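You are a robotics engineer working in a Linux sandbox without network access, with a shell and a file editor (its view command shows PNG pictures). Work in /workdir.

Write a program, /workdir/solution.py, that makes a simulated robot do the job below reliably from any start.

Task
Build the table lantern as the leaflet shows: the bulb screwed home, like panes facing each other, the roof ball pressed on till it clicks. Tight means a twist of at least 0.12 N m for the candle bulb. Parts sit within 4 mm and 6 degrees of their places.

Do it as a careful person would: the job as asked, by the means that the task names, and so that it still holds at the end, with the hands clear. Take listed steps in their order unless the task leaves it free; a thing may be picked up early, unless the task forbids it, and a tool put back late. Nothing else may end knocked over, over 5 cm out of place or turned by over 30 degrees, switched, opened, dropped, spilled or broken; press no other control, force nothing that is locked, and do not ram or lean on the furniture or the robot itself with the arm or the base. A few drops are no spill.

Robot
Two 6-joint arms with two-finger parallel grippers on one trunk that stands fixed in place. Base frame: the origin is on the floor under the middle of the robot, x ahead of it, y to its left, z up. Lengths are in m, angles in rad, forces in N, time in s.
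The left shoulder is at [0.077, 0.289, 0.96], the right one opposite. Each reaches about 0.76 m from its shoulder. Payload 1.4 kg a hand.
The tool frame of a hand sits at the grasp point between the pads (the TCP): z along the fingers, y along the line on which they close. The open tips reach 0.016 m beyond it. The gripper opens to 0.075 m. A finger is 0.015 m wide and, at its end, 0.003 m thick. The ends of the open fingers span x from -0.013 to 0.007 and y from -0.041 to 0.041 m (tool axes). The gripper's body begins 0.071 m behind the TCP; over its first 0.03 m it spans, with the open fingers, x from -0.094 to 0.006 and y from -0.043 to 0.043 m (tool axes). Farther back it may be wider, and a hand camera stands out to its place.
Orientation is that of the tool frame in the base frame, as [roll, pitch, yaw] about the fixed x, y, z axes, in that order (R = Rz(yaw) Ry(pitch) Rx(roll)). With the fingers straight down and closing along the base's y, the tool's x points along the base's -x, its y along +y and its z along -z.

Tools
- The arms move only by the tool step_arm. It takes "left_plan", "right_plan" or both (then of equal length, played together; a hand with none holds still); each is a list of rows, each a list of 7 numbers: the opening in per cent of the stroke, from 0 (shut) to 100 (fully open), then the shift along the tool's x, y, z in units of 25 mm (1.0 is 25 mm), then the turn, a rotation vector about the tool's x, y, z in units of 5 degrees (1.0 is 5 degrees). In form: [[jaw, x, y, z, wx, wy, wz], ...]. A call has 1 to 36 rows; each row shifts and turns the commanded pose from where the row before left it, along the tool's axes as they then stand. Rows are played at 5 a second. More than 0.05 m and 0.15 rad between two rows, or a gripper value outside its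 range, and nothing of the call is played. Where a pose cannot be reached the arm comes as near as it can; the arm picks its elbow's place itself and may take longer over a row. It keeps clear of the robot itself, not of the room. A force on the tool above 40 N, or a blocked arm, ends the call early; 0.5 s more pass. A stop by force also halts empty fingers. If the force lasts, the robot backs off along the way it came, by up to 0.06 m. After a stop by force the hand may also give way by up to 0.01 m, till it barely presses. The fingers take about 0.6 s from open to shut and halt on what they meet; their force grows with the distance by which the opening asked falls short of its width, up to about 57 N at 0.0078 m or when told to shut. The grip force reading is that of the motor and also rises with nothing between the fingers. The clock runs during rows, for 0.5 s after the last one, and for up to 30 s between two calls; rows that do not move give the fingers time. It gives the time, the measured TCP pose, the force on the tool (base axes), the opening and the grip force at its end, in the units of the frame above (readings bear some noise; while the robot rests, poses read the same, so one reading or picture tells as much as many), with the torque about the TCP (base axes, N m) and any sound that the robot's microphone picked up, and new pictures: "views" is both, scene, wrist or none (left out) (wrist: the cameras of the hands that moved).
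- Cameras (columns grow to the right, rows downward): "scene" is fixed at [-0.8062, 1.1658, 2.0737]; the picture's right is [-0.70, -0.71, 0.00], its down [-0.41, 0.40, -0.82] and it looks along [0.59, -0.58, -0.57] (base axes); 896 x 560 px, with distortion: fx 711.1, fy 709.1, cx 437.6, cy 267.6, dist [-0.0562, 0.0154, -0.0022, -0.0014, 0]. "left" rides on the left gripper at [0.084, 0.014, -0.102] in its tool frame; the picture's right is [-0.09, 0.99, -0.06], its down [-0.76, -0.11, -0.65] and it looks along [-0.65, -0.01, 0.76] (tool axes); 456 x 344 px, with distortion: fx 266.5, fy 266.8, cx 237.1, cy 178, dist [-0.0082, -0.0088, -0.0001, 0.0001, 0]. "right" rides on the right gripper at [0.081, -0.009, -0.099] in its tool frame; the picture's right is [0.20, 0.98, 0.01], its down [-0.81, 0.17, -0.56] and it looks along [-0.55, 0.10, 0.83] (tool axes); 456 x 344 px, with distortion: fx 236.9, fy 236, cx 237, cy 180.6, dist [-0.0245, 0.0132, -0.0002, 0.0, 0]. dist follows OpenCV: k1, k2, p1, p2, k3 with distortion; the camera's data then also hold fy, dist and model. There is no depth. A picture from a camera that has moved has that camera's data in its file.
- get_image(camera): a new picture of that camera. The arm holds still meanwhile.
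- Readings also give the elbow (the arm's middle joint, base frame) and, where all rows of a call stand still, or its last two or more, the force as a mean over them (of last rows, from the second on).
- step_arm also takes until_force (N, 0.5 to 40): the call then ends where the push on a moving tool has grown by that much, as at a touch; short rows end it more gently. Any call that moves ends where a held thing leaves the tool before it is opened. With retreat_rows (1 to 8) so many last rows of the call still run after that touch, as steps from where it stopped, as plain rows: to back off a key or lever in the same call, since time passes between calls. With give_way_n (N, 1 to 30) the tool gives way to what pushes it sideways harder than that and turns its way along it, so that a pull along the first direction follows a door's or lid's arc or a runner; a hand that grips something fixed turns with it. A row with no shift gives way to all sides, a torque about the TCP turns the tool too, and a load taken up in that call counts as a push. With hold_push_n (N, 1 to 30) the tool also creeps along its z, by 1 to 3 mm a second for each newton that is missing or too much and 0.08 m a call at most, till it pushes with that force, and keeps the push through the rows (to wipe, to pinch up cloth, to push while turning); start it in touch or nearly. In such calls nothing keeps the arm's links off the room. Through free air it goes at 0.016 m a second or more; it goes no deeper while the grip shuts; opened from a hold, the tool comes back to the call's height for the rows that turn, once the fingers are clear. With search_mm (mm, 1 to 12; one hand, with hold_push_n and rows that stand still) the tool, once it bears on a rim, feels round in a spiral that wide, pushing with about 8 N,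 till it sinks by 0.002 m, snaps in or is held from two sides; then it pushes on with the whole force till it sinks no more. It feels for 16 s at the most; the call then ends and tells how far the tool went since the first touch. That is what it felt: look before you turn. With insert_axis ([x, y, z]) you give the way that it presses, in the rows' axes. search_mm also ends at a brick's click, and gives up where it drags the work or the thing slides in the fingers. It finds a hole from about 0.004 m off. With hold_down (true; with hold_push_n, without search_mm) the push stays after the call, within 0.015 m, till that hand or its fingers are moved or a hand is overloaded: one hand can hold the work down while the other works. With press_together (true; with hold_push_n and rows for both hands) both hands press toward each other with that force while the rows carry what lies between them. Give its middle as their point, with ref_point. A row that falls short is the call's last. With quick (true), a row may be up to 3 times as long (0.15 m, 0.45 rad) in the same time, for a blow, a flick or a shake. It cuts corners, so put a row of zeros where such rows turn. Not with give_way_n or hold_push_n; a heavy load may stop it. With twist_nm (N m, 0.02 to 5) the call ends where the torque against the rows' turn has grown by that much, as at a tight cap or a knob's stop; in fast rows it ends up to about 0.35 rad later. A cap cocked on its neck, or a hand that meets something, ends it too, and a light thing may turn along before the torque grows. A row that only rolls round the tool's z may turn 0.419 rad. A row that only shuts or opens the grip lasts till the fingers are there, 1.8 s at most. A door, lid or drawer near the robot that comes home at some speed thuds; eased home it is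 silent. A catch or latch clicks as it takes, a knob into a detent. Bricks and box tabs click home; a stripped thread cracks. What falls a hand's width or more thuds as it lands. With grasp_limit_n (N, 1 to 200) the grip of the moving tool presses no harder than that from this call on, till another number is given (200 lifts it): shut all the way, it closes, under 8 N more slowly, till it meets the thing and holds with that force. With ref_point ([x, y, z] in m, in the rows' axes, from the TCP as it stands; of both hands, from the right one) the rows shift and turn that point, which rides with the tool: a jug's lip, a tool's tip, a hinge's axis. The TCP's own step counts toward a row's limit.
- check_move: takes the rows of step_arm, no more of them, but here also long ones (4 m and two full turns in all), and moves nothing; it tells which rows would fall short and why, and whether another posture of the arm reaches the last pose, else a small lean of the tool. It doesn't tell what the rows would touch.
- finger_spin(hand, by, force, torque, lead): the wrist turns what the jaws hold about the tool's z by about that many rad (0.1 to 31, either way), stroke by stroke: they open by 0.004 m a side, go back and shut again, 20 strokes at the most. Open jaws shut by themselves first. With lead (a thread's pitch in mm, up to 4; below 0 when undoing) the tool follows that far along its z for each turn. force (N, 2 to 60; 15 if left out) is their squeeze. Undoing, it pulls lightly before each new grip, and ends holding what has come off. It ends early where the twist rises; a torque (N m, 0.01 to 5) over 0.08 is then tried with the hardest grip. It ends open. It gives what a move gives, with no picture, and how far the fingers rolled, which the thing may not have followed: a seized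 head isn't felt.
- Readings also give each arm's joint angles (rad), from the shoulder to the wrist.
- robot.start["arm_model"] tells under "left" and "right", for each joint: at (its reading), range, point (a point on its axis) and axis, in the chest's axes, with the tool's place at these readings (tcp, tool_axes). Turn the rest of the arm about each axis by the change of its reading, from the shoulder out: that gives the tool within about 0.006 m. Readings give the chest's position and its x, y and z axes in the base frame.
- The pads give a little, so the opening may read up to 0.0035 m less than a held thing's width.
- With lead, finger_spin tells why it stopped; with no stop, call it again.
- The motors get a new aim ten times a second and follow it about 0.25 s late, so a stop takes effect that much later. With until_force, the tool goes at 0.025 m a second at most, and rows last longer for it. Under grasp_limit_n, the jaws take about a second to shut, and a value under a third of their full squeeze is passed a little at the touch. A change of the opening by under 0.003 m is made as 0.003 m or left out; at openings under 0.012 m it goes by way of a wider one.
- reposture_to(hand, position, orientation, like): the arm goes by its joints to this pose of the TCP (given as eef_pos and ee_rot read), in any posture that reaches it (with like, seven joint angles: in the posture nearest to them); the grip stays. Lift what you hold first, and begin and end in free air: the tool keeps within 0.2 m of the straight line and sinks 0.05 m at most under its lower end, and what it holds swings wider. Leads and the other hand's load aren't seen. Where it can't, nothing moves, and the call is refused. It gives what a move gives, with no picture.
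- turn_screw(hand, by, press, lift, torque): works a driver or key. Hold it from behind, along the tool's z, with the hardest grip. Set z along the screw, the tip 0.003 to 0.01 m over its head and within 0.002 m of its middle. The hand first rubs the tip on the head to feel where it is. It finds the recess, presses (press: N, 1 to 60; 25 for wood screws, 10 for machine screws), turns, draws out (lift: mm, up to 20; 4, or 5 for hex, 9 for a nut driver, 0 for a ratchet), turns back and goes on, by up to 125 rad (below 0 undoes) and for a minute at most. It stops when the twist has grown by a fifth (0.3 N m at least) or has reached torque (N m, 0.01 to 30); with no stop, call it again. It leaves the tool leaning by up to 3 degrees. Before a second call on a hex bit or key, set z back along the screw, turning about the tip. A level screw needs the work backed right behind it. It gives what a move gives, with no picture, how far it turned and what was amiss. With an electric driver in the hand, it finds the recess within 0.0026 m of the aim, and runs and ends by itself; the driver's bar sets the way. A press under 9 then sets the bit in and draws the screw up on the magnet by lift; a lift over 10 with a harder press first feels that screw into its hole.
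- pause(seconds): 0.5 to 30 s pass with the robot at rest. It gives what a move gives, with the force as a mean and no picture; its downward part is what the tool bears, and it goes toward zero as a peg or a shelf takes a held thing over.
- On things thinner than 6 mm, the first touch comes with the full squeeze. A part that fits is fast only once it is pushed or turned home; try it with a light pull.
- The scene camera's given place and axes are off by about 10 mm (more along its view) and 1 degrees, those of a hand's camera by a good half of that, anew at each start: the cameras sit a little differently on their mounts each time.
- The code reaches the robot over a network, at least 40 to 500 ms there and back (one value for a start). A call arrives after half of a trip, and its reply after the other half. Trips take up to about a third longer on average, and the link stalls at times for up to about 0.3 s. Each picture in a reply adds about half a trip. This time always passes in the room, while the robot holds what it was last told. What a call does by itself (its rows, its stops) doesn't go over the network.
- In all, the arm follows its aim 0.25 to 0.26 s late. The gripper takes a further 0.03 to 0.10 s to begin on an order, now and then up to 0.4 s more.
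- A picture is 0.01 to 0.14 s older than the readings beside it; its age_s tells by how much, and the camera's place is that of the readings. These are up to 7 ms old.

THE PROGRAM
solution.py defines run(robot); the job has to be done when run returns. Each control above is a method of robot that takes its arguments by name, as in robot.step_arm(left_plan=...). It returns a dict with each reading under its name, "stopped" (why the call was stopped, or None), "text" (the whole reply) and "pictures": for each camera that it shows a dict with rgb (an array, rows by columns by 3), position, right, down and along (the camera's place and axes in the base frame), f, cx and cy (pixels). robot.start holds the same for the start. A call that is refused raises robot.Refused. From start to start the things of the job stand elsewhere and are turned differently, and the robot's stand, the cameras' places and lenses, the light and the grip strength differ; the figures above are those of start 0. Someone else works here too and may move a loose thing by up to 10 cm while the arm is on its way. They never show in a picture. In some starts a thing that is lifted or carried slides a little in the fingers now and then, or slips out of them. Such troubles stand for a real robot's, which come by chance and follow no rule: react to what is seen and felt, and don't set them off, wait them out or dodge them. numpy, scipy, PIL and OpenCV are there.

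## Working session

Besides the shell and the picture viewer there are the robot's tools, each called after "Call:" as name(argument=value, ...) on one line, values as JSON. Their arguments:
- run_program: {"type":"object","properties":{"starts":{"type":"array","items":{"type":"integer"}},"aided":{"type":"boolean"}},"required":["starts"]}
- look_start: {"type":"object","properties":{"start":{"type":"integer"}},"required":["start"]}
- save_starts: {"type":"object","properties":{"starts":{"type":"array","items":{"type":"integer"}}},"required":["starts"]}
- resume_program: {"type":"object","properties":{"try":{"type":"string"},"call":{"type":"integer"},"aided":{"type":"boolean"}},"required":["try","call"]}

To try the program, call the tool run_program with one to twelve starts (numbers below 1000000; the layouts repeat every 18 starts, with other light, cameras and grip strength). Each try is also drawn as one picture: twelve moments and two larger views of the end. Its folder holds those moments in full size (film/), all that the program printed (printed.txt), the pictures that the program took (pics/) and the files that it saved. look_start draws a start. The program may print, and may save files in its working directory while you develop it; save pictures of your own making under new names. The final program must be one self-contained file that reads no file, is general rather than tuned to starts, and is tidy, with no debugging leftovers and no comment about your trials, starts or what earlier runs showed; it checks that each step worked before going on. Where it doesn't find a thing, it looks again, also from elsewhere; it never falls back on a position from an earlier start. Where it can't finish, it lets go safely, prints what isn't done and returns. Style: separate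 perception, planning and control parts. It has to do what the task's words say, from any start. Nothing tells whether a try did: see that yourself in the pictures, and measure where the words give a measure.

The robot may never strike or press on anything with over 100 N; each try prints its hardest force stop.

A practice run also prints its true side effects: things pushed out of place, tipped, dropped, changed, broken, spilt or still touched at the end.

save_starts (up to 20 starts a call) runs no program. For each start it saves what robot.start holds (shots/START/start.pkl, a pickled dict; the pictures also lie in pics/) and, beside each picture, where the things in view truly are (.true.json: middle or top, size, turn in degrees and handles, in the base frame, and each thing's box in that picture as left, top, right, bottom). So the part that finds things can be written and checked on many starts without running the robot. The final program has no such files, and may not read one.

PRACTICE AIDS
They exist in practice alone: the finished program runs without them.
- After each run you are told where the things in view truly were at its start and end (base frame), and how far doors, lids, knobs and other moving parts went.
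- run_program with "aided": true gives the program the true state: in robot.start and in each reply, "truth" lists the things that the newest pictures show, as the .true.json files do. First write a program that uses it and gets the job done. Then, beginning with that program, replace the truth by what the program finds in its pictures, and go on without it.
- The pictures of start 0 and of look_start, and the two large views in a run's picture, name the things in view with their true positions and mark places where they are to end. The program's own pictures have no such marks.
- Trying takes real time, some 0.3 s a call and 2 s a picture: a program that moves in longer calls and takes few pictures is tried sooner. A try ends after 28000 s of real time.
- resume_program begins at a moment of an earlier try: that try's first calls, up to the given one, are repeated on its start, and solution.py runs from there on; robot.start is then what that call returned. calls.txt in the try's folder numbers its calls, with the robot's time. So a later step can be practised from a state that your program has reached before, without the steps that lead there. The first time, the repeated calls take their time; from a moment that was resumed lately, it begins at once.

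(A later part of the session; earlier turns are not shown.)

```bash
cd /workdir && cat src/50_job.py; cat dev/build.py; cat dev/x_drop.py; cat dev/hooks.py; cat dev/spy.py
```

```text
# ==================================================================================================
# The job
# ==================================================================================================

class Job:
    """The leaflet's steps. Each begins from the present state, so it can be taken up again."""

    ATTEMPTS = 10

    def __init__(self, robot):
        self.robot, self.world = robot, World(robot.start)
        self.drive = Drive(robot, self.world)
        self.lookout = Lookout(self.drive)
        self.handling = Handling(self.lookout)
        self.attempt = 0
        lay_out_kit(self.world)

    def steps(self):
        yield "finding the kit", self.lookout.survey
        yield "setting the plinth within reach", self.set_plinth
        yield "screwing the bulb home", self.fit_bulb
        for number in range(1, 5):
            yield "post %d" % number, self.fit_post
        for colour, number in itertools.product(("amber", "green"), (1, 2)):
            yield "%s pane %d" % (colour, number), functools.partial(self.fit_next, "pane", colour)
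        yield "the top frame", functools.partial(self.fit_next, "frame")
        yield "the roof", functools.partial(self.fit_next, "roof")
        yield "pressing the roof ball on", self.fit_ball

    def run(self):
        steps = list(self.steps())
        while steps and self.persist(*steps[0]):
            steps.pop(0)
        self.persist("clearing the hands", self.clear_hands)
        print("Not done: " + ", ".join(name for name, _ in steps) if steps else "The lantern is built.")

    def persist(self, name, step):
        for self.attempt in range(self.ATTEMPTS):
            try:
                step()
                return True
            except (Setback, self.robot.Refused) as setback:
                print("%s: %s" % (name, setback))
        return False

    def held(self):
        return [body for body in self.world.bodies if body.in_kit and self.world.holder(body)]

    def take_stock(self):
        """Makes sure of what the hands hold, and finds what has gone missing."""
        world, frame = self.world, self.world.one("frame")
        for body in self.held():
            self.handling.feel_hold(body)
        for body in sorted(world.bodies, key=lambda body: sum(link.depth > 0 for link in body.chain())):
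            if body.lost and world.table in body.chain():
                self.lookout.find(body)
            if body.kind == "post" and not body.seated:
                turn_to_grooves(world, body)
        if frame.parent is world.table and frame.local[2, 3] > PLINTH_TOP * world.scale / 2:
            world.hand_over(frame, world.one("plinth"))

    def put_away(self, body):
        self.bring(body, rests_for(self.world, body) + [body.origin._replace(cost=2)])

    def bring(self, body, goals, press=False):
        """Moves a part to one of the goal seats, putting it down on the way where it needs a new grasp."""
        for other in set(self.held()) - {body}:
            self.put_away(other)
        for _ in range(8):
            if body.kind == "ball" and body.parent is self.world.table:
                self.lookout.examine(body)
            plan = plan_transfer(self.world, body, goals, self.attempt / 2)
            if not self.world.holder(body):
                self.handling.pick(body, plan.side, plan.grasp)
                continue
            arrived = any(plan.seat is goal for goal in goals)
            self.handling.place(body, plan.seat, self.attempt)
            pressed = press and arrived and lean_of(self.drive.tool(plan.side)) > np.pi - STEEP
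            if pressed:
                self.drive.push(plan.side, self.handling.PRESS)
            if self.handling.release(body, plan.seat) and arrived:
                body.fast = pressed
                return plan.seat
            if arrived or body.lost:
                break
        raise Setback("the %s does not sit where it should" % body.kind)

    def set_plinth(self):
        """Sets the plinth where both arms can work on the whole lantern, clearing that place first."""
        world, plinth, frame = self.world, self.world.one("plinth"), self.world.one("frame")
        self.take_stock()
        if not plinth.seated:
            site, in_the_way = plan_site(world)
            for body in set(self.held()) - {plinth} or in_the_way:
                on_plinth = [Seat(plinth, pose, 0, 0) for pose in QUARTER_TURNS @ shift(z=PLINTH_TOP)]
                self.bring(body, spare_places(world, body, site) or on_plinth * (body is frame))
            self.bring(plinth, table_seats(world, plinth, [site], [0]))
            plinth.seated = True
        if frame.parent is not world.table:
            self.bring(frame, spare_places(world, frame))
        ball = world.one("ball")
        if world.holder(ball) or not stays_in_reach(world, ball, [ball.local])[0]:
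            seats = spare_places(world, ball)
            seats = list(itertools.compress(seats, stays_in_reach(world, ball, [seat.local for seat in seats])))
            if np.isfinite(cheapest(plan_transfers(world, ball, seats)).cost):
                self.bring(ball, seats)

    def fit_next(self, kind, colour=None):
        """Sets the next part of a kind in its seat."""
        self.take_stock()
        bodies = [body for body in self.world.all(kind) if body.colour == colour and not body.seated]
        bodies = [body for body in bodies if "rack" not in body.parent.kind] or bodies
        body, favourite = next_part(self.world, bodies) if len(bodies) > 1 else (bodies[0], None)
        goals = [seat._replace(cost=float(favourite is not None and not np.allclose(seat.local, favourite.local)))
                 for seat in final_seats(self.world, body)]
        if self.world.holder(body) and self.attempt % 3 == 2:
            self.put_away(body)
        seat = self.bring(body, goals, press=kind == "post")
        if kind not in ROUND_KINDS:
            self.world.put(body, seat.parent, seat.local, spread(0.6, 0.3, 0.3, 0.7))
        body.seated = True

    def fit_bulb(self):
        bulb = self.world.one("bulb")
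        self.take_stock()
        if not bulb.seated:
            self.fit_next("bulb")
        self.handling.screw_home(bulb, self.attempt)

    def fit_post(self):
        posts = self.world.all("post")
        self.take_stock()
        if all(post.seated == post.fast for post in posts):
            for post in posts:
                if not post.seated:
                    self.lookout.inspect(post)
            self.fit_next("post")
        for post in posts:
            if post.seated and not post.fast:
                self.handling.press_home(post, self.attempt)
                post.fast = post.local[2, 3] < POST_SEAT + 2 + self.attempt / 2
                if not post.fast:
                    raise Setback("the post still stands proud")

    def fit_ball(self):
        ball = self.world.one("ball")
        self.take_stock()
        if not ball.seated:
            self.drive.clicked = False
            self.fit_next("ball")
        if not self.drive.clicked:
            self.handling.press_home(ball, self.attempt)
        if not self.drive.clicked:
            raise Setback("the ball did not click")

    def clear_hands(self):
        """Puts down whatever is still held and parks both arms."""
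        for body in self.held():
            self.handling.feel_hold(body)
            if self.attempt < self.ATTEMPTS - 3:
                self.put_away(body)
            else:
                self.handling.abandon(body)
        for side in SIDES:
            self.drive.park(side)


def run(robot):
    Job(robot).run()
"""python dev/build.py            -> final solution.py
   python dev/build.py dev [last=N] [ck.pkl ...] -> with logging hooks"""
import sys,glob,base64,zlib,pickle
s=''.join(open(f).read() for f in sorted(glob.glob('/workdir/src/*.py')))
if len(sys.argv)>1:
    ck=[];last=None;extra=''
    for a in sys.argv[2:]:
        if a.startswith('last='): last=int(a[5:]);continue
        if a.endswith('.py'): extra+=open(a).read();continue
        b=open(a,'rb').read();ck.append(base64.b64encode(zlib.compress(b)).decode());print(a,'resume at call',pickle.loads(b)['call'])
    s+=open('/workdir/dev/hooks.py').read()+'\nCK=%r\nLAST=%r\n'%(ck,last)+open('/workdir/dev/spy.py').read()+extra
compile(s,'solution.py','exec');open('/workdir/solution.py','w').write(s);print(len(s.splitlines()),'lines')

def run(robot):
    spy=Spy(robot);job=Job(spy);job.first=slim(spy.start);w=spy.world=job.world;d=spy.drive=job.drive
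    with open('rec.pkl','wb') as o: pickle.dump((CALLS[0],job.first,dump_world(w)),o)
    job.lookout.survey();rng=np.random.default_rng(int(w.scale*1e9))
    P=w.pose(w.one('plinth'));goal=np.array([0.38,P[1,3]])
    for kind in ('pane','post',['bulb','roof','frame'][rng.integers(3)]):
      try:
        for b in rng.permutation(w.all(kind)):
            o=[]
            for side in SIDES:
                ways=ways_to_take(w,Space(w,side,[b],alone=True),b,grasps_on(kind,round(w.scale,6)));i=ways.cost.argmin();o.append((ways.cost[i],side,Grasp(*(c[i] for c in ways))))
            c,side,g=min(o,key=lambda x:x[0])
            if np.isfinite(c): break
        job.handling.pick(b,side,g);T=d.tool(side);f=rng.uniform(0.1,0.7)
        to=shift(*(goal-T[:2,3])*f,0)@T
        if kind in('roof','frame'): to=shift(*rng.normal(size=2)*0.04+(0.04,0),0)@T
        sp=Space(w,side)
        for h in np.arange(0.03,0.25,0.02):
            V=shift(z=h)@to;V=eased(w.arms[side],V,V,20*DEG)
            if sp.clearance(d.posture(side,V)[None])>0.02: break
        d.travel(side,V);w.hand_over(b,w.table);d.set_jaws(side,g.width+0.012);d.bear(side,0);b.lost=True;b.depth=0
        say('DROP',kind,vec(w.pose(b)));job.lookout.close_ups(b,0.08,0.28);say('DROPPED',kind,w.bodies.index(b))
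      except Setback as e: say('fail',e)
    job.lookout.sweep(job.lookout.OVERVIEWS[:3])


# ---- DEV HOOKS
import pickle,time,base64,zlib,traceback,json
np.set_printoptions(precision=2,suppress=True,linewidth=190)
REC=[];CALLS=[0];T00=time.time()
def say(*a):
    with open('log.txt','a') as f: print('[%d]'%CALLS[0],*a,file=f)
def dump_world(w):
    B=w.bodies
    def one(k,v):
        if v is None: return v
        if k=='parent': return B.index(v)
        if k=='origin': return (B.index(v[0]),)+tuple(v[1:])
        if k=='grasp': return tuple(v)
        if k=='shape': return [n for n in SHAPES if SHAPES[n] is v][0]
        return v.copy() if isinstance(v,np.ndarray) else v
    return dict(scale=w.scale,cov=w.covariance.copy(),ground=w.ground,readings=w.readings,
        bodies=[{k:one(k,v) for k,v in b.__dict__.items()} for b in B],
        arms={s:dict(errors=a.errors.copy(),joints=a.joints,levers=a.levers,width=a.width) for s,a in w.arms.items()})
def load_world(start,d):
    w=World(start);n=len(w.bodies)
    w.bodies+=[Body(b['kind'],None,None,None) for b in d['bodies'][n:]]
    for b,e in zip(w.bodies,d['bodies']):
        b.__dict__.update(e);b.parent=None if e['parent'] is None else w.bodies[e['parent']];b.shape=SHAPES[e.get('shape',b.kind)]
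        if b.origin: b.origin=Seat(w.bodies[b.origin[0]],*b.origin[1:])
        if b.grasp: b.grasp=Grasp(*b.grasp)
    w.scale,w.covariance,w.ground,w.readings,w.cache=d['scale'],d['cov'].astype(float),d['ground'],d['readings'],{}
    for s,a in w.arms.items(): a.__dict__.update({k:np.copy(v) if k!='width' else v for k,v in d['arms'][s].items()})
    return w
def slim(start,truth=False):
    s={k:v for k,v in start.items() if k!='pictures' and (truth or k!='truth')}
    s['pictures']={c:{k:v for k,v in p.items() if k!='rgb'} for c,p in start['pictures'].items()};return s
class Spy:
    def __init__(s,robot): s._r=robot;s.start=robot.start;s.Refused=robot.Refused;s.world=None;s.truth=None
    def __getattr__(s,name):
        def f(**k):
            try: r=getattr(s._r,name)(**k)
            except s.Refused as e: say('REFUSED',e);raise
            CALLS[0]+=1
            side=k.get('hand') or k.get('camera') or ('left' if 'left_plan' in k else 'right')
            if name not in('check_move','get_image'):
                extra=[l for l in r['text'].split('\n') if l and not l.startswith(('left_','right_','chest','t:','truth')) and 'allow a turn' not in l and 'stops so far' not in l]
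                say('   .',side[0],len(k.get(side+'_plan',[])),{a:(np.round(b,2).tolist() if not isinstance(b,(str,bool)) else b) for a,b in k.items() if 'plan' not in a and a!='hand'} or '','t%.0f'%r['t'],np.round(np.array(r[side+'_eef_pos'])*1e3,1),r[side+'_ft_force'],r[side+'_wrist_torque'],'w%.1f'%(r[side+'_gripper_width']*1e3),r[side+'_grip_force'],*['!!'+e for e in extra])
                with open('moves.pkl','ab') as o: pickle.dump((CALLS[0],name,k,{a:b for a,b in r.items() if a not in('pictures','truth')},dict(s.drive.aims)),o)
            if r.get('pictures'):
                d=dump_world(s.world);d['cov']=d['cov'].astype(np.float32);s.truth=r.get('truth')
                with open('rec.pkl','ab') as o: pickle.dump((CALLS[0],slim(r,True),d),o)
            return r
        return f
def vec(p): return np.round(to_vector(p)/np.repeat([MM,DEG],3),1)
def tl(T): return round((np.pi-lean_of(T))/DEG)
NAMES={'plinth':'lantern plinth','post':'grooved post','pane':'lantern pane','frame':'top frame','roof':'copper roof','ball':'roof ball','bulb':'candle bulb'}
def after(cls,name,note,before=None):
    old=getattr(cls,name)
    def new(self,*a,**k):
        if before: before(self,*a,**k)
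        r=old(self,*a,**k)
        if note: note(self,r,*a,**k)
        return r
    setattr(cls,name,new)
def truth_of(robot,w,b):
    T=[t for t in robot.truth or [] if t['name']==NAMES.get(b.kind) and 'centre' in t]
    c=apply(w.pose(b),[(np.concatenate(b.shape.corners).max(0)+np.concatenate(b.shape.corners).min(0))/2*w.scale])[0]
    if not T: return ''
    t=min(T,key=lambda t:norm(t['centre']-c));return 'TRUTH %s est-true %s yaw %s tilt %s'%(t['centre'],np.round((c-t['centre'])*1e3),t.get('yaw'),t.get('tilt'))
_observe=observe
def observe(w,p,focus=()):
    old={b:b.local for b in focus};m=_observe(w,p,focus)
    with open('aft.pkl','ab') as o: pickle.dump((CALLS[0],dict(dump_world(w),cov=None)),o)
    say('look',p.side[0],'scen %.2f/%d'%pooled([v for b,v in m.items() if b not in focus]),*['%s %.2f/%d d%s'%(b.kind,*m[b],vec(w.metric(invert(old[b])@b.local) if b.parent.in_kit else invert(old[b])@b.local)) for b in focus],*['LOST:'+b.kind for b in w.bodies if b.lost and len(w.ground)]);return m
_choose=Search.choose
def choose(self,body,poses,*a,**k):
    self.notes=[];r=_choose(self,body,poses,*a,**k)
    if 'rack' not in body.parent.kind or body.origin: say('choose',body.kind,*self.notes,'->',round(r,1),vec(self.world.pose(body)))
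    return r
Search.choose=choose
after(Search,'fit',lambda s,r,*a,**k:s.__dict__.setdefault('notes',[]).append('%.2f'%r[0]))
after(Handling,'reach_around',lambda s,r,b,side,g,*a:say('grasp err',vec(invert(pose_to_grasp(s.world,b)@g.pose)@s.drive.tool(side)),truth_of(s.drive.robot,s.world,b)),
      lambda s,b,side,g,*a:say('REACH',b.kind,side,'cost %.1f'%g.cost,vec(g.pose),'tilt',tl(s.world.pose(b)@g.pose),'w %.1f'%(g.width*1e3)))
after(Handling,'check_hold',lambda s,r,b,*a:say('in hand',vec(b.local@b.grasp.pose)))
after(Handling,'place',lambda s,r,b,seat,*a:say('lowered',vec(invert(s.world.pose_on(*seat[:2]))@s.world.pose(b))),lambda s,b,seat,*a:say('PLACE',b.kind,'on',seat.parent.kind,vec(s.world.pose_on(*seat[:2]))))
after(Handling,'thread',lambda s,r,b,at,*a:say('threaded',vec(invert(at(0))@s.world.pose(b)),b.grooves if b.kind=='post' else ''))
after(Handling,'sits',lambda s,r,b,seat,*a:say('SITS',b.kind,r,vec(invert(s.world.pose_on(*seat[:2]))@s.world.pose(b)),truth_of(s.drive.robot,s.world,b)))
after(Lookout,'survey',lambda s,r:say('scale %.3f'%(s.world.scale*1e3),*[a.errors[0]/DEG for a in s.world.arms.values()],[p.colour for p in s.world.all('pane')]))
_sb=Setback.__init__
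def sb(self,*a): say('SETBACK',*a);_sb(self,*a)
Setback.__init__=sb
def checkpoint(job,name,step):
    d=job.drive;names=[n for n,_ in Job.steps(job)]+[name];i=names.index(name)
    pickle.dump(dict(call=CALLS[0],t=d.reply['t'],step=i,start=job.first,world=dump_world(job.world),drive={k:v for k,v in d.__dict__.items() if k not in('robot','world','reply')}),open('ck%d.pkl'%i,'wb'));say('STEP',i,name,'cpu %.0f'%time.process_time())
after(Job,'persist',None,checkpoint)
def run(robot):
    spy=Spy(robot);c=None
    if CK and robot.start['t']>0:
        c=min([pickle.loads(zlib.decompress(base64.b64decode(k))) for k in CK],key=lambda c:abs(c['t']-robot.start['t']));spy.start=c['start'];CALLS[0]=c['call']
    job=Job(spy);job.first=slim(spy.start)
    steps=list(job.steps())
    if c:
        job.world.__dict__.update(load_world(c['start'],c['world']).__dict__);job.drive.__dict__.update(c['drive']);job.drive.reply=robot.start
    job.steps=lambda:steps[c['step'] if c else 0:LAST]
    spy.world=job.world;spy.drive=job.drive
    with open('rec.pkl','wb') as o: pickle.dump((CALLS[0],job.first,dump_world(job.world)),o)
    try: job.run()
    except Exception: say(traceback.format_exc());print('CRASH')
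after(Drive,'send',None,lambda s,side,aims,**k:say('POKE') if sys._getframe(2).f_code.co_name=='stroke' and sys._getframe(2).f_locals['bottom']<0 else None)
import sys
```

```bash
cd /workdir && head -c 29000 src/30_planning.py
```

```text
# ==================================================================================================
# Planning
# ==================================================================================================

STROKE = 0.075
SHUT = 0.004            # the opening at which empty jaws travel
JAW_GAP = 0.018         # how much wider than a part the jaws open
LIFT = 0.012            # how far a part is lifted clear of its seat
HOVER = 0.018           # how far above its seat's mouth a part is lined up
SLOT_PLAY = 4 * DEG     # how far a part may lean while it is drawn out
STEEP = 25 * DEG        # the greatest tilt at which the hand presses a part home
BULB_GRIP_DEPTH = 0.04
REGRASP_COST = 3.0
SHELF_FRONT = 0.16      # the front edge of the shelf on which the arms stand
MARGINS = np.array([1.5, 4, 8, 14, 24]) * MM
HAND_POINTS = np.r_[SHAPES["hand"].surface(13), SHAPES["camera mount"].surface(11)] * MM
FINGER_POINTS = SHAPES["finger+"].surface(6) * MM
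LINK_POINTS = {2: Shape().block((0, 270), (-35, 35), (20, 95)).surface(45) * MM,
               3: Shape().block((-35, 115), (-42, 42), (-40, 100)).surface(35) * MM}


def hand_points(*widths):
    fingers = [(FINGER_POINTS + (0, width / 2, 0)) * (1, sign, 1)
               for width in widths for sign in (1, -1)]
    return np.concatenate([HAND_POINTS] + fingers)


def arm_points(arm, joints, tool_points):
    frames = arm.kinematics.frames(joints)
    return np.concatenate([apply(frames[-1], tool_points)]
                          + [apply(frames[i], points) for i, points in LINK_POINTS.items()], -2)


class Relief:
    """A height map of the bench. Beyond the surveyed ground it rises, as anything may stand there."""

    CELL, ORIGIN, SHAPE = 2 * MM, np.array([-0.2, -0.9]), (600, 900)

    def __init__(self, world, ignore=()):
        self.x, self.y = np.indices(self.SHAPE) * self.CELL + self.ORIGIN[:, None, None]
        self.table = world.table_height(self.x, self.y)
        self.heights = self.table + 0.17
        if len(world.ground):
            self.ground = self.cover(world.ground)
            near = self.cover(np.r_[world.ground, [(-0.2, -0.6), (-0.2, 0.6), (0.2, -0.5), (0.2, 0.5)]])
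            self.heights = (self.table + np.clip(1.3 * (self.distance_from(self.ground) - 0.04), 0, 0.1)
                            + np.clip(1.3 * (self.distance_from(near) - 0.1), 0, 0.17))
        for body in world.bodies:
            if world.table in body.chain() and not set(body.chain()) & set(ignore):
                self.draw(body.shape, world.pose(body), world.unit_of(body))
        self.levels = None

    def cells(self, points):
        cells = np.round((points[..., :2] - self.ORIGIN) / self.CELL).astype(np.int32)
        return np.clip(cells, 0, np.array(self.SHAPE, np.int32) - 1)

    def cover(self, points):
        hull = cv2.convexHull(self.cells(points)[:, ::-1].copy())
        return cv2.fillConvexPoly(np.zeros(self.SHAPE, np.uint8), hull, 1)

    def distance_from(self, area):
        return cv2.distanceTransform(np.uint8(area == 0), cv2.DIST_L2, 3) * self.CELL

    def footing(self, points):
        """For each set of points, the gap to the nearest thing and the overhang over the known ground."""
        cells = self.cells(points) @ (self.SHAPE[1], 1)
        gaps = self.distance_from((self.heights > self.table + 3 * MM) | (self.x < SHELF_FRONT + 0.02))
        overhangs = self.distance_from(self.ground) - self.distance_from(1 - self.ground)
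        return gaps.ravel()[cells].min(-1), overhangs.ravel()[cells].max(-1)

    def draw(self, shape, pose, size):
        for corners, planes in zip(shape.corners, shape.solids):
            points = apply(pose, corners * size)
            under = np.nonzero(self.cover(points))
            normals = planes[:, :3] @ pose[:3, :3].T
            offsets = planes[:, 3] * size - normals @ pose[:3, 3]
            roofs = normals[:, 2] > 0.3
            tops = -(np.c_[self.x[under], self.y[under]] @ normals[roofs, :2].T + offsets[roofs])
            tops = np.minimum((tops / normals[roofs, 2]).min(1), points[:, 2].max())
            self.heights[under] = np.maximum(self.heights[under], tops)
        self.levels = None
        return self

    def clearance(self, points):
        """For each set of points, the largest of the margins that all of them keep."""
        if self.levels is None:
            self.levels = []
            for margin in MARGINS:
                grown = cv2.dilate(self.heights.astype(np.float32), disc(int(margin / self.CELL + 0.3)))
                self.levels.append(grown.ravel() + margin)
        cells = self.cells(points) @ (self.SHAPE[1], 1)
        return np.max([margin * (points[..., 2] > level[cells]).all(-1)
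                       for margin, level in zip(MARGINS, self.levels)], 0)


class Space:
    """Where one arm may go, with the other arm standing where it is or sinking from there."""

    def __init__(self, world, side, ignore=(), alone=False, sinking=0.0, opening=SHUT):
        self.arm, self.relief, held = world.arms[side], Relief(world, ignore), world.held_by(side)
        self.opening = self.arm.width if held else opening
        self.points = self.tool_points(world, self.arm, self.opening)
        self.tray = held.local if held and len(world.family(held)) > 1 else None     # has to stay level
        other = world.arms[other_side(side)]
        points = arm_points(other, other.true_joints(), self.tool_points(world, other, other.width))
        swept = points - np.arange(0, sinking + 0.02, 0.03)[:, None, None] * UP
        self.other = None if alone else cKDTree(swept.reshape(-1, 3))

    @staticmethod
    def tool_points(world, arm, opening):
        to_tool = invert(world.pose(arm.hand))
        load = [apply(to_tool @ world.pose(body), body.shape.surface(8) * world.scale)
                for body in world.family(arm.hand) if body.in_kit]
        return np.concatenate([hand_points(*{arm.width, opening})] + load)

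    def gaps(self, joints, tool_points=None):
        """For each posture the gaps to the bench, the other arm, the robot's body and the joint limits."""
        joints = np.nan_to_num(joints, nan=9)
        tool_points = self.points if tool_points is None else tool_points
        points = arm_points(self.arm, joints, tool_points)
        x, y, z = points[:, :len(tool_points):4].T
        shelf = np.max([x - SHELF_FRONT, abs(y) - 0.41, abs(z - 0.83) - 0.04], 0) - 5 * MM
        trunk = np.maximum(x - 0.1, abs(y) - 0.12)
        base = np.hypot(x - self.arm.kinematics.base[0], y - self.arm.kinematics.base[1]) - 0.075
        robot = np.min([shelf, trunk, base], axis=(0, 1))
        other = self.other.query(points[:, ::9], distance_upper_bound=0.08)[0].min(1) - 0.04 if self.other else robot
        room = self.arm.room(joints)
        if self.tray is not None:
            room = np.minimum(room, 11 * DEG - lean_of(self.arm.kinematics.forward(joints) @ self.tray))
        gaps = np.c_[self.relief.clearance(points), other, robot, room]
        return np.minimum(gaps, 0.03)

    def clearance(self, joints, tool_points=None):
        return self.gaps(joints, tool_points).min(1)

    def route(self, start, goal):
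        """Joint waypoints of a free way; near its two ends it may be as tight as they are."""
        ends = np.array([start, goal])
        tightness = self.gaps(ends)
        if tightness[1].min() <= 0 and self.clearance(ends[1:], hand_points(self.opening)) <= 0:
            raise Setback("the %s arm cannot get to its goal" % self.arm.side)

        def free(a, b):
            way = np.linspace(a, b, int(joint_distance(a, b) / 0.01) + 3)[1:]
            away = joint_distance(way[:, None], ends)[..., None] - slack
            needed = np.min(np.minimum(tightness, 0.6 * tightness) + 0.2 * away, 1)
            return (self.gaps(way) >= np.minimum(needed, margin)).all()

        for margin, slack, effort in ((0.02, 0, 100), (0.02, 0.01, 300), (0.012, 0.02, 500),
                                      (0.007, 0.03, 1500), (0.0015, 0.05, 1500)):
            way = (next((arch for arch in self.arches(ends) if all(map(free, arch, arch[1:]))), None)
                   or self.explore(start, goal, free, effort))
            if way:
                break
        else:
            raise Setback("there is no free way for the %s arm" % self.arm.side)
        waypoints = [start]
        while len(way) > 1:
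            way = way[next((i for i in range(len(way) - 1, 1, -1) if free(way[0], way[i])), 1):]
            waypoints.append(way[0])
        return waypoints

    def arches(self, ends):
        """The direct way, then ever higher ones that rise straight up from one end and drop to the other."""
        yield list(ends)
        tools = self.arm.kinematics.forward(ends)
        heights = tools[:, 2, 3]
        for level in np.arange(heights.min() + 0.025, heights.max() + 0.22, 0.025):
            raised = shift(z=np.maximum(level - heights, 0)) @ tools
            over = self.arm.kinematics.inverse(eased(self.arm, raised, raised, 36 * DEG))
            if (self.arm.room(over) > 0).all() and abs(over - ends).max() < 1.5:
                yield [ends[0], *over, ends[1]]

    def explore(self, start, goal, free, effort):
        """Grows a random tree from either end till they meet, by long strides and by nudges of the tool."""
        random, kinematics = np.random.default_rng(0), self.arm.kinematics
        trees = [[[start]], [[goal]]]
        for count in range(effort):
            tree, other = trees[count % 2], trees[1 - count % 2]
            if count % 4 < 2:
                width = min(0.12 + count / 300, 0.9)
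                aim = (start + (goal - start) * random.random()
                       + width * (random.normal(size=6) - (0, 1, 0.3, 0, 0, 0)))
                branch = min(tree, key=lambda way: joint_distance(way[-1], aim))
                stride = min(1, random.uniform(0.03, 0.25) / joint_distance(branch[-1], aim))
                step = branch[-1] + (aim - branch[-1]) * stride
            else:
                branch = tree[int(len(tree) * random.random() ** 0.5)]
                tool = kinematics.forward(branch[-1]) @ from_vector(random.normal(size=6) * spread(0, 0, 4, 8))
                step = kinematics.inverse(shift(*random.normal((0, 0, 0.03), (0.02, 0.02, 0.04))) @ tool)
            if self.arm.room(step) > 0 and free(branch[-1], step):
                tree.append(branch + [step])
                rest = min(other, key=lambda way: joint_distance(way[-1], step))
                if free(step, rest[-1]):
                    return (tree[-1] + rest[::-1])[::-1 if count % 2 else 1]
        return None


def joint_distance(a, b):
    """Roughly how far the hand travels between two postures, in m."""
    return norm((a - b) * (0.5, 0.5, 0.4, 0.3, 0.25, 0.15), axis=-1)


# With a skew, the open jaws stand turned against the part, which yields to them as they shut.
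Grasp = namedtuple("Grasp", "pose width depth cost skew", defaults=[np.eye(4)])
Seat = namedtuple("Seat", "parent local depth cost")
Transfer = namedtuple("Transfer", "cost side grasp seat")


def grasp_table(kind, scale):
    """Tool poses in the part's axes (kit mm), with the width, the depth of the grasp and a cost."""
    squares, all_round = np.arange(4) * QUARTER, np.arange(24) * 15 * DEG
    if kind == "plinth":
        heading, tilt = grid(all_round, np.arange(0, 50, 10) * DEG)
        return shift(z=HOLDER_TOP - 7) @ attitude(heading, tilt), 30, 10, 0.5 * tilt
    if kind == "bulb":
        heading, tilt = grid(all_round, np.arange(-60, 90, 10) * DEG)
        poses = shift(z=BULB_WAIST) @ attitude(heading, tilt) @ shift(z=-6 * (abs(tilt) > 0.6))
        return poses, 2 * BULB_RADIUS, 39, abs(tilt) + (tilt < -0.4)
    if kind == "post":
        z, ahead, heading, tilt = grid([124, 108], [0, 13], squares, np.arange(-60, 80, 7.5) * DEG)
        cost = 2 * (tilt - 0.1) ** 2 + abs(z - 112) / 60 + 0.7 * (abs(tilt) > STEEP) + ahead / 8
        poses = shift(z=z) @ attitude(heading, tilt) @ shift(z=-ahead * MM / scale)
        return poses, 2 * POST_HALF, POST_LENGTH - z, cost
    if kind == "pane":
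        x, depth, heading, tilt = grid([-20, -10, 0, 10, 20], [14, 26, 38], [0, np.pi],
                                       np.arange(-45, 65, 7.5) * DEG)
        cost = 1.5 * (tilt - 0.2) ** 2 + (x / 25) ** 2 + abs(depth - 26) / 60
        return shift(x, 0, PANE_HEIGHT - depth) @ attitude(heading, tilt), 3, depth / np.cos(tilt), cost
    if kind == "frame":
        bar, along, flip, tilt = grid(squares, [-15, 0, 15], [-QUARTER, QUARTER], np.arange(-30, 50, 5) * DEG)
        z = (3 + 16 * np.cos(tilt) + 7 * abs(np.sin(tilt))) * MM / scale
        spot = turn("z", bar) @ shift((FRAME_HALF + FRAME_INNER) / 2, along, z)
        return spot @ attitude(flip, tilt), 28, 14, 2 * (tilt - 0.2) ** 2 + abs(along) / 50
    if kind == "roof":
        heading, tilt = grid(squares, np.arange(-30, 65, 5) * DEG)
        return shift(z=VENT_TOP + 2) @ attitude(heading, tilt), 2 * VENT_HALF, 14, 2 * (tilt - 0.2) ** 2
    endwise, ahead, heading, tilt = grid([0, 1], [6, 13], [0, np.pi], np.arange(-180, 180, 5) * DEG)
    middle = shift(z=BALL_MIDDLE - 4 * endwise) @ turn("x", endwise * QUARTER)
    poses = middle @ attitude(heading, tilt) @ shift(1.5, 0, -ahead * MM / scale)
    return poses, 2 * BALL_RADIUS + 8 * endwise, 8, endwise + ahead / 15


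@functools.lru_cache(maxsize=None)
def grasps_on(kind, scale):
    """All grasps that leave a part clear of the gripper's body, as arrays and in m."""
    poses, *columns = grasp_table(kind, scale)
    poses[:, :3, 3] *= scale
    x, y, z = apply(invert(poses), SHAPES[kind].surface(12) * scale).T
    free = ~((z < -0.06) & (abs(x) < 0.115) & (abs(y) < 0.047)).any(0)
    width, depth, cost = (np.broadcast_to(column, free.shape)[free] for column in columns)
    return Grasp(poses[free], width * scale, depth * scale, cost, shift(0 * cost))


def pose_to_grasp(world, body, pivot=np.eye(4)):
    """A part's pose; one that only leans in its slot is taken as set upright about the pivot."""
    pose = world.pose(body)
    upright = turn("z", yaw_of(pose))
    return shift(*((pose - upright) @ pivot)[:3, 3]) @ upright if lean_of(pose) < 8 * DEG else pose


def eased(arm, tools, pivots, most):
    """Tool poses, leaned outward about the pivots as far as the wrist's range asks, up to most."""
    x, y, z = pivots[..., :3, 3].T
    hinge = shift(x, y, z) @ turn("z", np.arctan2(y - arm.kinematics.base[1], x - arm.kinematics.base[0]))
    notch = hinge @ turn("y", -most / 4) @ invert(hinge)
    for _ in range(4 if most else 0):
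        tight = arm.room(arm.kinematics.inverse(tools)) < 0.08
        tools = np.where(tight[..., None, None], notch @ tools, tools)
    return tools


def standoff(arm, tools, depth):
    """Where the open hand is just clear of the part that it grasps at these tool poses."""
    back = tools @ shift(z=-depth - 0.024)
    return eased(arm, back, back, 10 * DEG)


def access_cost(space, places, rises, grasps, wanted=True, play=0.0, least_room=0.05):
    """For each pose of a part and each grasp: how awkward or tight it is; infinite if impossible."""
    arm, points = space.arm, hand_points(grasps.width.max() + JAW_GAP)
    cost = np.full((len(places), len(grasps.pose)), np.inf)
    pairs = np.argwhere(np.broadcast_to(wanted, cost.shape))
    pairs = pairs[arm.room(arm.kinematics.inverse(places[pairs[:, 0]] @ grasps.pose[pairs[:, 1]])) > least_room]
    for first in range(0, len(pairs), 400):
        place, grasp = pairs[first:first + 400].T
        tools = places[place] @ grasps.pose[grasp]
        lift = shift(z=rises[place])
        joints = arm.kinematics.inverse(np.array([tools, standoff(arm, tools, grasps.depth[grasp]),
                                                  eased(arm, lift @ tools, lift @ places[place], play)]))
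        room = np.where(np.ptp(joints, axis=0).max(-1) < 1.3, arm.room(joints).min(0), -1)
        able = room > least_room
        clearance = space.clearance(joints[0, able], points)
        clearance[clearance > 0] *= space.clearance(joints[1, able][clearance > 0], points) > 3 * MM
        cost[place[able], grasp[able]] = np.where(
            clearance > 0, 0.1 / np.clip(room[able], 0.05, 0.4) + 3 * MM / np.maximum(clearance, MM), np.inf)
    return cost


def ways_to_take(world, space, body, grasps):
    """Each grasp in the part's present axes, and the cost of taking the part up with it."""
    spins = ALL_ROUND if body.kind == "ball" else ALL_ROUND[:1]
    places = pose_to_grasp(world, body, grasps.pose.mean(0)) @ spins
    rises = np.full(len(places), body.depth * world.scale + LIFT)
    axis = {"ball": "z", "pane": "x"}.get(body.kind) if world.lies_loose(body) else None
    angles = np.array([0, 20, -20, 35, -35] if axis else [0]) * DEG
    skews = turn(axis or "z", angles)
    cost = np.concatenate([access_cost(space, places, rises, grasps._replace(pose=grasps.pose @ skew), play=SLOT_PLAY)
                           + 8 * abs(angle) for angle, skew in zip(angles, skews)])
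    skew, spin = np.divmod(cost.argmin(0), len(spins))
    return grasps._replace(pose=spins[spin] @ grasps.pose, cost=grasps.cost + cost.min(0), skew=skews[skew])


def variety(poses, whim):
    """An arbitrary cost of up to whim for each pose, so that a new attempt differs from the last."""
    return whim * np.sin(poses[:, :3, 0] @ (3, 5, 7) * whim) ** 2


def harmless_drop(depth):
    """From how high above the bottom of a seat this deep a part may be let go."""
    return np.where(depth, np.clip(depth / 3, 3 * MM, 0.012), 0.012)


def plan_transfers(world, body, goals, rests=(), whim=0.0):
    """For each goal and rest, the best way to move a part there, with the cost of going on to a goal."""
    seats, holder = list(goals) + list(rests), world.holder(body)
    mouths = np.array([seat.depth for seat in seats]) * world.scale
    leeway = harmless_drop(mouths) * bool(holder)
    places = shift(z=leeway) @ np.reshape([world.pose_on(seat.parent, seat.local) for seat in seats], (-1, 4, 4))
    rises = mouths + HOVER - leeway
    grasps = grasps_on(body.kind, round(world.scale, 6))
    spaces = {side: Space(world, side, [body], alone=True) for side in SIDES}
    to_go = np.array([seat.cost for seat in seats], float)
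    if rests:
        access = np.hstack([access_cost(space, places, rises, grasps, least_room=0.07) + grasps.cost / 2
                            for space in spaces.values()])
        charges, to_go[len(goals):] = to_go[len(goals):] + REGRASP_COST, np.inf
        for _ in range(2):
            to_go[len(goals):] = charges + (access[len(goals):] + (access + to_go[:, None]).min(0)).min(1)
    options = []
    for side in [holder] if holder else SIDES:
        if holder:
            present = Grasp(invert(body.local), world.arms[side].width - 6 * MM, 0, 0)
            ways = Grasp(*(np.array([value], float) for value in present))
        else:
            ways = ways_to_take(world, spaces[side], body, grasps)
        cost = ways.cost + to_go[:, None] + variety(ways.pose, whim)
        cost += access_cost(spaces[side], places, rises, ways, np.isfinite(cost), least_room=0.015 if holder else 0.05)
        options.append([Transfer(row.min(), side, Grasp(*(column[row.argmin()] for column in ways)), seat)
                        for row, seat in zip(cost, seats)])
    return [cheapest(choices) for choices in zip(*options)]


def cheapest(options):
    return min(options, key=lambda option: option.cost, default=Transfer(np.inf, None, None, None))


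def plan_transfer(world, body, goals, whim=0.0):
    """The next move that brings a part to one of the goals, by way of a rest if need be."""
    plan = cheapest(plan_transfers(world, body, goals, whim=whim))
    if plan.cost > 2 * REGRASP_COST:
        plan = cheapest(plan_transfers(world, body, goals, rests_for(world, body), whim))
    if np.isinf(plan.cost):
        raise Setback("neither arm can bring the %s to its place" % body.kind)
    return plan


def plan_press(world, body, whim):
    """The arm and the grasp for pressing a seated part straight down."""
    options = []
    for side in SIDES:
        space = Space(world, side, [body], alone=True)
        ways = ways_to_take(world, space, body, grasps_on(body.kind, round(world.scale, 6)))
        cost = ways.cost + 10 * (np.pi - lean_of(ways.pose)) ** 2 + variety(ways.pose, whim / 2)
        options.append(Transfer(cost.min(), side, Grasp(*(column[cost.argmin()] for column in ways)), None))
    if np.isinf(cheapest(options).cost):
        raise Setback("neither arm can press the %s" % body.kind)
    return cheapest(options)


def plan_strokes(world, bulb, whim):
    """The arm for screwing the bulb in, and the headings at which each stroke begins and ends."""
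    best, waist = (np.inf, None, None), shift(*world.pose_on(bulb, shift(z=BULB_WAIST))[:3, 3])
    for side, arm in world.arms.items():
        out = waist[:3, 3] - arm.kinematics.base
        headings = np.arctan2(out[1], out[0]) + np.arange(110, -111, -10) * DEG
        grips, space = waist @ attitude(headings, 0), Space(world, side, [bulb], alone=True)
        around, above = (space.clearance(arm.kinematics.inverse(tools), hand_points(0.05))
                         for tools in (grips, standoff(arm, grips, BULB_GRIP_DEPTH)))
        for first, last in itertools.combinations(range(len(headings)), 2):
            span, gap = headings[first] - headings[last], min(*around[first:last + 1], above[first])
            cost = (2 / span + 6 * MM / max(gap, 1e-9) + norm(out[:2]) + 0.01 * abs(first + last - len(headings))
                    + whim * np.sin(whim * (headings[first] + (side == "left"))) ** 2)
            if span < 2.5 and gap > 0 and cost < best[0]:
                best = cost, side, headings[[first, last]]
    if not best[1]:
        raise Setback("neither arm can turn the bulb")
    return best[1:]


def free_seats(world, body, parent, poses, depth):
    """Those of the poses on a parent in which no other part of the kind sits."""
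    taken = [other.local for other in world.all(body.kind, parent) if other is not body]
    return [Seat(parent, pose, depth, 0.0) for pose in poses
            if all(distance_across(pose, other) > 15 for other in taken)]


def final_seats(world, body):
    """Where a part may go in the lantern; a pane only ever faces one of its own colour."""
    parent, poses, depth = ASSEMBLY[body.kind]
    parent = world.one(parent)
    for other in world.all("pane", parent) if body.kind == "pane" else ():
        if other is not body:
            opposite = norm((poses + other.local)[:, :2, 3], axis=1) < 15
            poses = poses[opposite == (other.colour == body.colour)]
    return free_seats(world, body, parent, poses, depth)


def next_part(world, bodies):
    """Shares the free seats out among like parts; gives the easiest part and its seat."""
    seats = final_seats(world, bodies[0])
    costs = np.array([[plan.cost for plan in plan_transfers(world, body, seats)] for body in bodies])
    rows, columns = linear_sum_assignment(np.minimum(costs, 3 * REGRASP_COST))
    best = np.argmin(costs[rows, columns])
    if np.isfinite(costs[rows[best], columns[best]]):
        return bodies[rows[best]], seats[columns[best]]
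    return min(bodies, key=lambda body: arm_distances(world, world.pose(body)).min()), None


def arm_distances(world, poses):
    return np.array([norm(poses[..., :2, 3] - arm.kinematics.base[:2], axis=-1) for arm in world.arms.values()])


def table_poses(world, body, relief, spacing=0.012):
    """Poses in which a thing lies on the known table and clear of all else, with the gap it keeps."""
    low, high = world.ground.min(0), world.ground.max(0)
    x, y, yaw = grid(np.arange(low[0], high[0], spacing), np.arange(low[1], high[1], spacing),
                     np.arange(0, 0.99, 1 / 12) * period_of(body.kind))
    poses = shift(x, y) @ turn("z", yaw) @ world.metric(LYING_BALL if body.kind == "ball" else np.eye(4))
    footprint = thinned(body.shape.surface(12) * (1, 1, 0), 12) * world.scale
    gaps, overhangs = relief.footing(apply(poses, footprint))
    fits = (gaps > 0.012) & (overhangs < (0.012 if body.kind != "ball" else -0.04))
    return poses[fits], gaps[fits]


def table_seats(world, body, poses, costs):
    """Seats on the table, in each of the ways round that look alike."""
    alike = turn("z", np.arange(0, 6.28, period_of(body.kind)))
    return [Seat(world.table, pose @ spin, 0, cost) for pose, cost in zip(poses, costs) for spin in alike]


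def spare_places(world, body, site=None):
    """A choice of roomy places on the table for a thing, clear of the site where one is given."""
    relief = Relief(world, [body])
    if site is not None:
        relief.draw(SHAPES["plinth"], world.pose_on(world.table, site), 1.15 * world.scale)
    poses, gaps = table_poses(world, body, relief)
    costs = 0.02 / np.minimum(gaps, 0.1) + 3 * abs(arm_distances(world, poses).min(0) - 0.38)
    rows = np.c_[poses[:, :2, 3] / 0.12, yaw_of(poses) / (30 * DEG), np.arange(len(poses))]
    chosen = thinned(rows[np.argsort(costs)], 1)[:132 if body.kind == "ball" else 6, 3].astype(int)
    seats = table_seats(world, body, poses[chosen], costs[chosen])
    home = body.origin if world.holder(body) else body
    if body.kind == "ball" and home.parent is world.table and site is None:
        x, y, _ = apply(home.local, [UP * BALL_MIDDLE * world.scale])[0]
        seats += table_seats(world, body, shift(x, y) @ ALL_ROUND[::2] @ world.metric(LYING_BALL), [0.6] * 12)
    return seats


def stays_in_reach(world, ball, poses):
    """At which of these poses on the table a hand can still take the ball once the lantern stands."""
    costs = []
    for side in SIDES:
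        space = Space(world, side, [body for body in world.bodies if body.kind in ASSEMBLY], alone=True)
        space.relief.draw(SHAPES["lantern"], world.pose(world.one("plinth")), world.scale)
        costs.append(access_cost(space, world.pose_on(world.table, np.reshape(poses, (-1, 4, 4))),
                                 np.full(len(poses), LIFT), grasps_on(ball.kind, round(world.scale, 6))))
    return np.min(costs, axis=(0, 2)) < 2.6


def rests_for(world, body):
    """Where a part can be put down to be taken anew."""
    if body.kind == "post":
        holes = {"plinth": ASSEMBLY["post"][1], "post rack": POST_SLOTS}
        return [seat for kind, poses in holes.items() for spin in QUARTER_TURNS
                for seat in free_seats(world, body, world.one(kind), poses @ spin, PLINTH_TOP - POST_SEAT)]
    if body.kind == "pane":
        return [seat for flip in QUARTER_TURNS[::2]
                for seat in free_seats(world, body, world.one("pane rack"), PANE_SLOTS @ flip, SLOT_DEPTH)]
    if body.kind == "bulb":
        return free_seats(world, body, world.one("post rack"), BULB_SLOT @ ALL_ROUND, RACK_TOP - BULB_SLOT[2, 3])
    return spare_places(world, body)


def plan_site(world, fixed=()):
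    """Where to build, so that both arms reach the lantern's top, and the things that lie there."""
    plinth = world.one("plinth")
    movable = {world.one(kind): cost for kind, cost in (("frame", 0.7), ("ball", 1.5), ("roof", 2.5))
               if world.one(kind) not in fixed and world.one(kind).parent is world.table}
    poses, gaps = table_poses(world, plinth, Relief(world, [plinth, *movable]))
    if not len(poses):
        raise Setback("there is no room for the plinth")
    reaches = arm_distances(world, poses)
    glazier = arm_distances(world, world.pose(world.one("pane rack"))).argmin()
    x, y, _ = (poses[:, :3, 3] - world.arms[SIDES[glazier]].kinematics.base).T
    costs = (((reaches.min(0) - 0.37) / 0.06) ** 2 + (np.maximum(reaches.max(0) - 0.4, 0) / 0.12) ** 2
             + 2 * np.cos(2 * (yaw_of(poses) - np.arctan2(y, x))) ** 2 + 0.02 / gaps)
    in_the_way = {}
    for body, cost in movable.items():
        footprint = thinned(apply(world.pose(body), body.shape.surface(12) * world.scale) * (1, 1, 0), 0.012)
        nearest = abs(apply(invert(poses), footprint)[..., :2]).max(2).min(1) - PLINTH_HALF * world.scale
        in_the_way[body] = nearest < (0.06 if body.kind == "ball" else 0.012)
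        costs += np.where(in_the_way[body], cost, 0.005 / np.maximum(nearest, 0.012))
        spare = table_poses(world, body, Relief(world, [body, plinth] if body.kind == "frame" else [body]))[0]
        corners = apply(spare[::len(spare) // 150 + 1], np.concatenate(body.shape.corners)[::2] * world.scale)
        for i in np.flatnonzero(in_the_way[body]):
            spots = to_local(poses[i], corners)[..., :2]
            if not (np.maximum(spots.min(1), -spots.max(1)) > PLINTH_HALF * world.scale + 0.024).any():
                costs[i] += 20
    best = costs.argmin()
    return poses[best], [body for body in movable if in_the_way[body][best]]


def plan_view(world, side, points, elevation=35 * DEG, unlike=(), near=0.2, sinking=0.0):
    """A free
```

```bash
cd /workdir && tail -c +29001 src/30_planning.py; cat dev/sum.py; cat dev/t21.py
```

```text
 tool pose whose camera shows the points, from another side than the given eyes do."""
    arm, space, target = world.arms[side], Space(world, side, sinking=sinking), points.mean(0)
    heading, tilt, away, across = grid(np.arange(24) * 15 * DEG, np.arange(-10, 70, 10) * DEG,
                                       near * np.geomspace(0.9, 1.9, 8), [-0.35, 0, 0.35])
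    ray = unit(np.c_[np.full(len(across), -0.36), across, np.ones(len(across))])
    tools = shift(*target) @ attitude(heading, tilt) @ shift(
        *(-arm.camera.local[:3, 3] - ray * away[:, None]).T)
    joints = arm.kinematics.inverse(tools)
    eyes = (tools @ arm.camera.local)[:, :3, 3]
    sight = unit(eyes - target)
    cost = (1.5 * away / near + 1.5 * abs(np.arcsin(sight[:, 2]) - elevation) + 0.5 * abs(across)
            + 0.7 * joint_distance(joints, arm.true_joints()))
    for eye in unlike:
        cost += 1.2 * (unit(sight[:, :2]) @ unit((eye - target)[:2])) ** 2
    usable = np.flatnonzero(arm.room(joints) > 0.1)
    usable = usable[np.argsort(cost[usable])]
    best, best_cost = None, np.inf
    for chunk in np.array_split(usable, len(usable) // 100 + 1):
        for i in chunk[space.clearance(joints[chunk]) >= 0.014]:
            if cost[i] > best_cost:
                return best
            seen = world.unhidden(eyes[i], points, world.family(arm.hand) + [world.held_by(other_side(side))]).mean()
            if seen > 0.1 and cost[i] + 4 * (1 - seen) < best_cost:
                best, best_cost = tools[i], cost[i] + 4 * (1 - seen)
    return best
"""python dev/sum.py 028 : compact summary of the logs"""
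import sys,glob,re
for d in sorted(glob.glob(f'/workdir/runs/{sys.argv[1]}_*'),key=lambda d:int(d.split('start')[1])):
    if len(sys.argv)>2 and d.split('start')[1] not in sys.argv[2:]: continue
    out=[];pokes=0;lost=set()
    try: L=open(d+'/log.txt').read().split('\n')
    except FileNotFoundError: continue
    for l in L:
        m=re.match(r'\[(\d+)\] (.*)',l)
        if not m:
            if 'Error' in l: out.append('CRASH '+l[:120])
            continue
        c,t=m.groups();w=t.split()
        if w[0]=='STEP': out.append('|%s@%s'%(w[1],c))
        elif w[0]=='REACH': out.append(w[1][:2]+w[2][0].upper()+t.split('tilt ')[1].split()[0])
        elif w[0]=='PLACE': out.append('>'+w[3][:2]);pokes=0
        elif w[0]=='POKE': pokes+=1
        elif w[0]=='threaded': out[-1]+='x%d'%pokes
        elif w[0]=='SETBACK': out.append('{%s: %s}'%(c,t[8:].replace('the ','')[:44]))
        elif w[0]=='REFUSED': out.append('{%s: %s}'%(c,t[:80]))
        elif w[0]=='look':
            now=set(re.findall(r'LOST:(\w+(?: rack)?)',t))
            out+=['LOST:%s@%s'%(k,c) for k in now-lost];lost=now
        elif '!!' in t and 'torque against' not in t and 'the torque' not in t: out.append('<%s: %s>'%(c,t.split('!!',1)[1][:70]))
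    print(d.split('_')[-1],*out,'END@'+c)
from t20 import *
for n,w,b,P,t,c in cases(sys.argv[1],eval(sys.argv[2])):
    R=records('031_start'+n);w0=at(R,R[11][0])[0];b0=w0.bodies[w.bodies.index(b)];b.tint=Search(w0,[at(R,r[0])[1] for r in R[1:11]]).tint(b0,w0.pose(b0))
    S=Search(w,P);out=[]
    if b.kind=='post': b.shape=SHAPES['plain post']
    poses=S.leaning_places(b,RESTS.get(b.kind,[np.eye(4)])[0],10)
    if b.kind=='post': poses+=S.places(b)
    for k,p in enumerate(poses):
        d=norm(S.tint(b,w.pose_on(w.table,p))-b.tint);e=norm(mid(w,b,w.pose_on(w.table,p))-c)*1e3
        if d<0.35 or e<15:
            s=w.snapshot();w.put(b,w.table,p,spread(3,3,3,3));m=S.fit([b],4,0.35);out.append('%s%d:%.2f %.2f/%d'%('*%d*'%(norm(mid(w,b,w.pose(b))-c)*1e3)*int(e<15),k,d,*m));w.restore(s)
    print(n,b.kind,t['tilt'],b.tint,' | '.join(out[:5]),flush=True)
```

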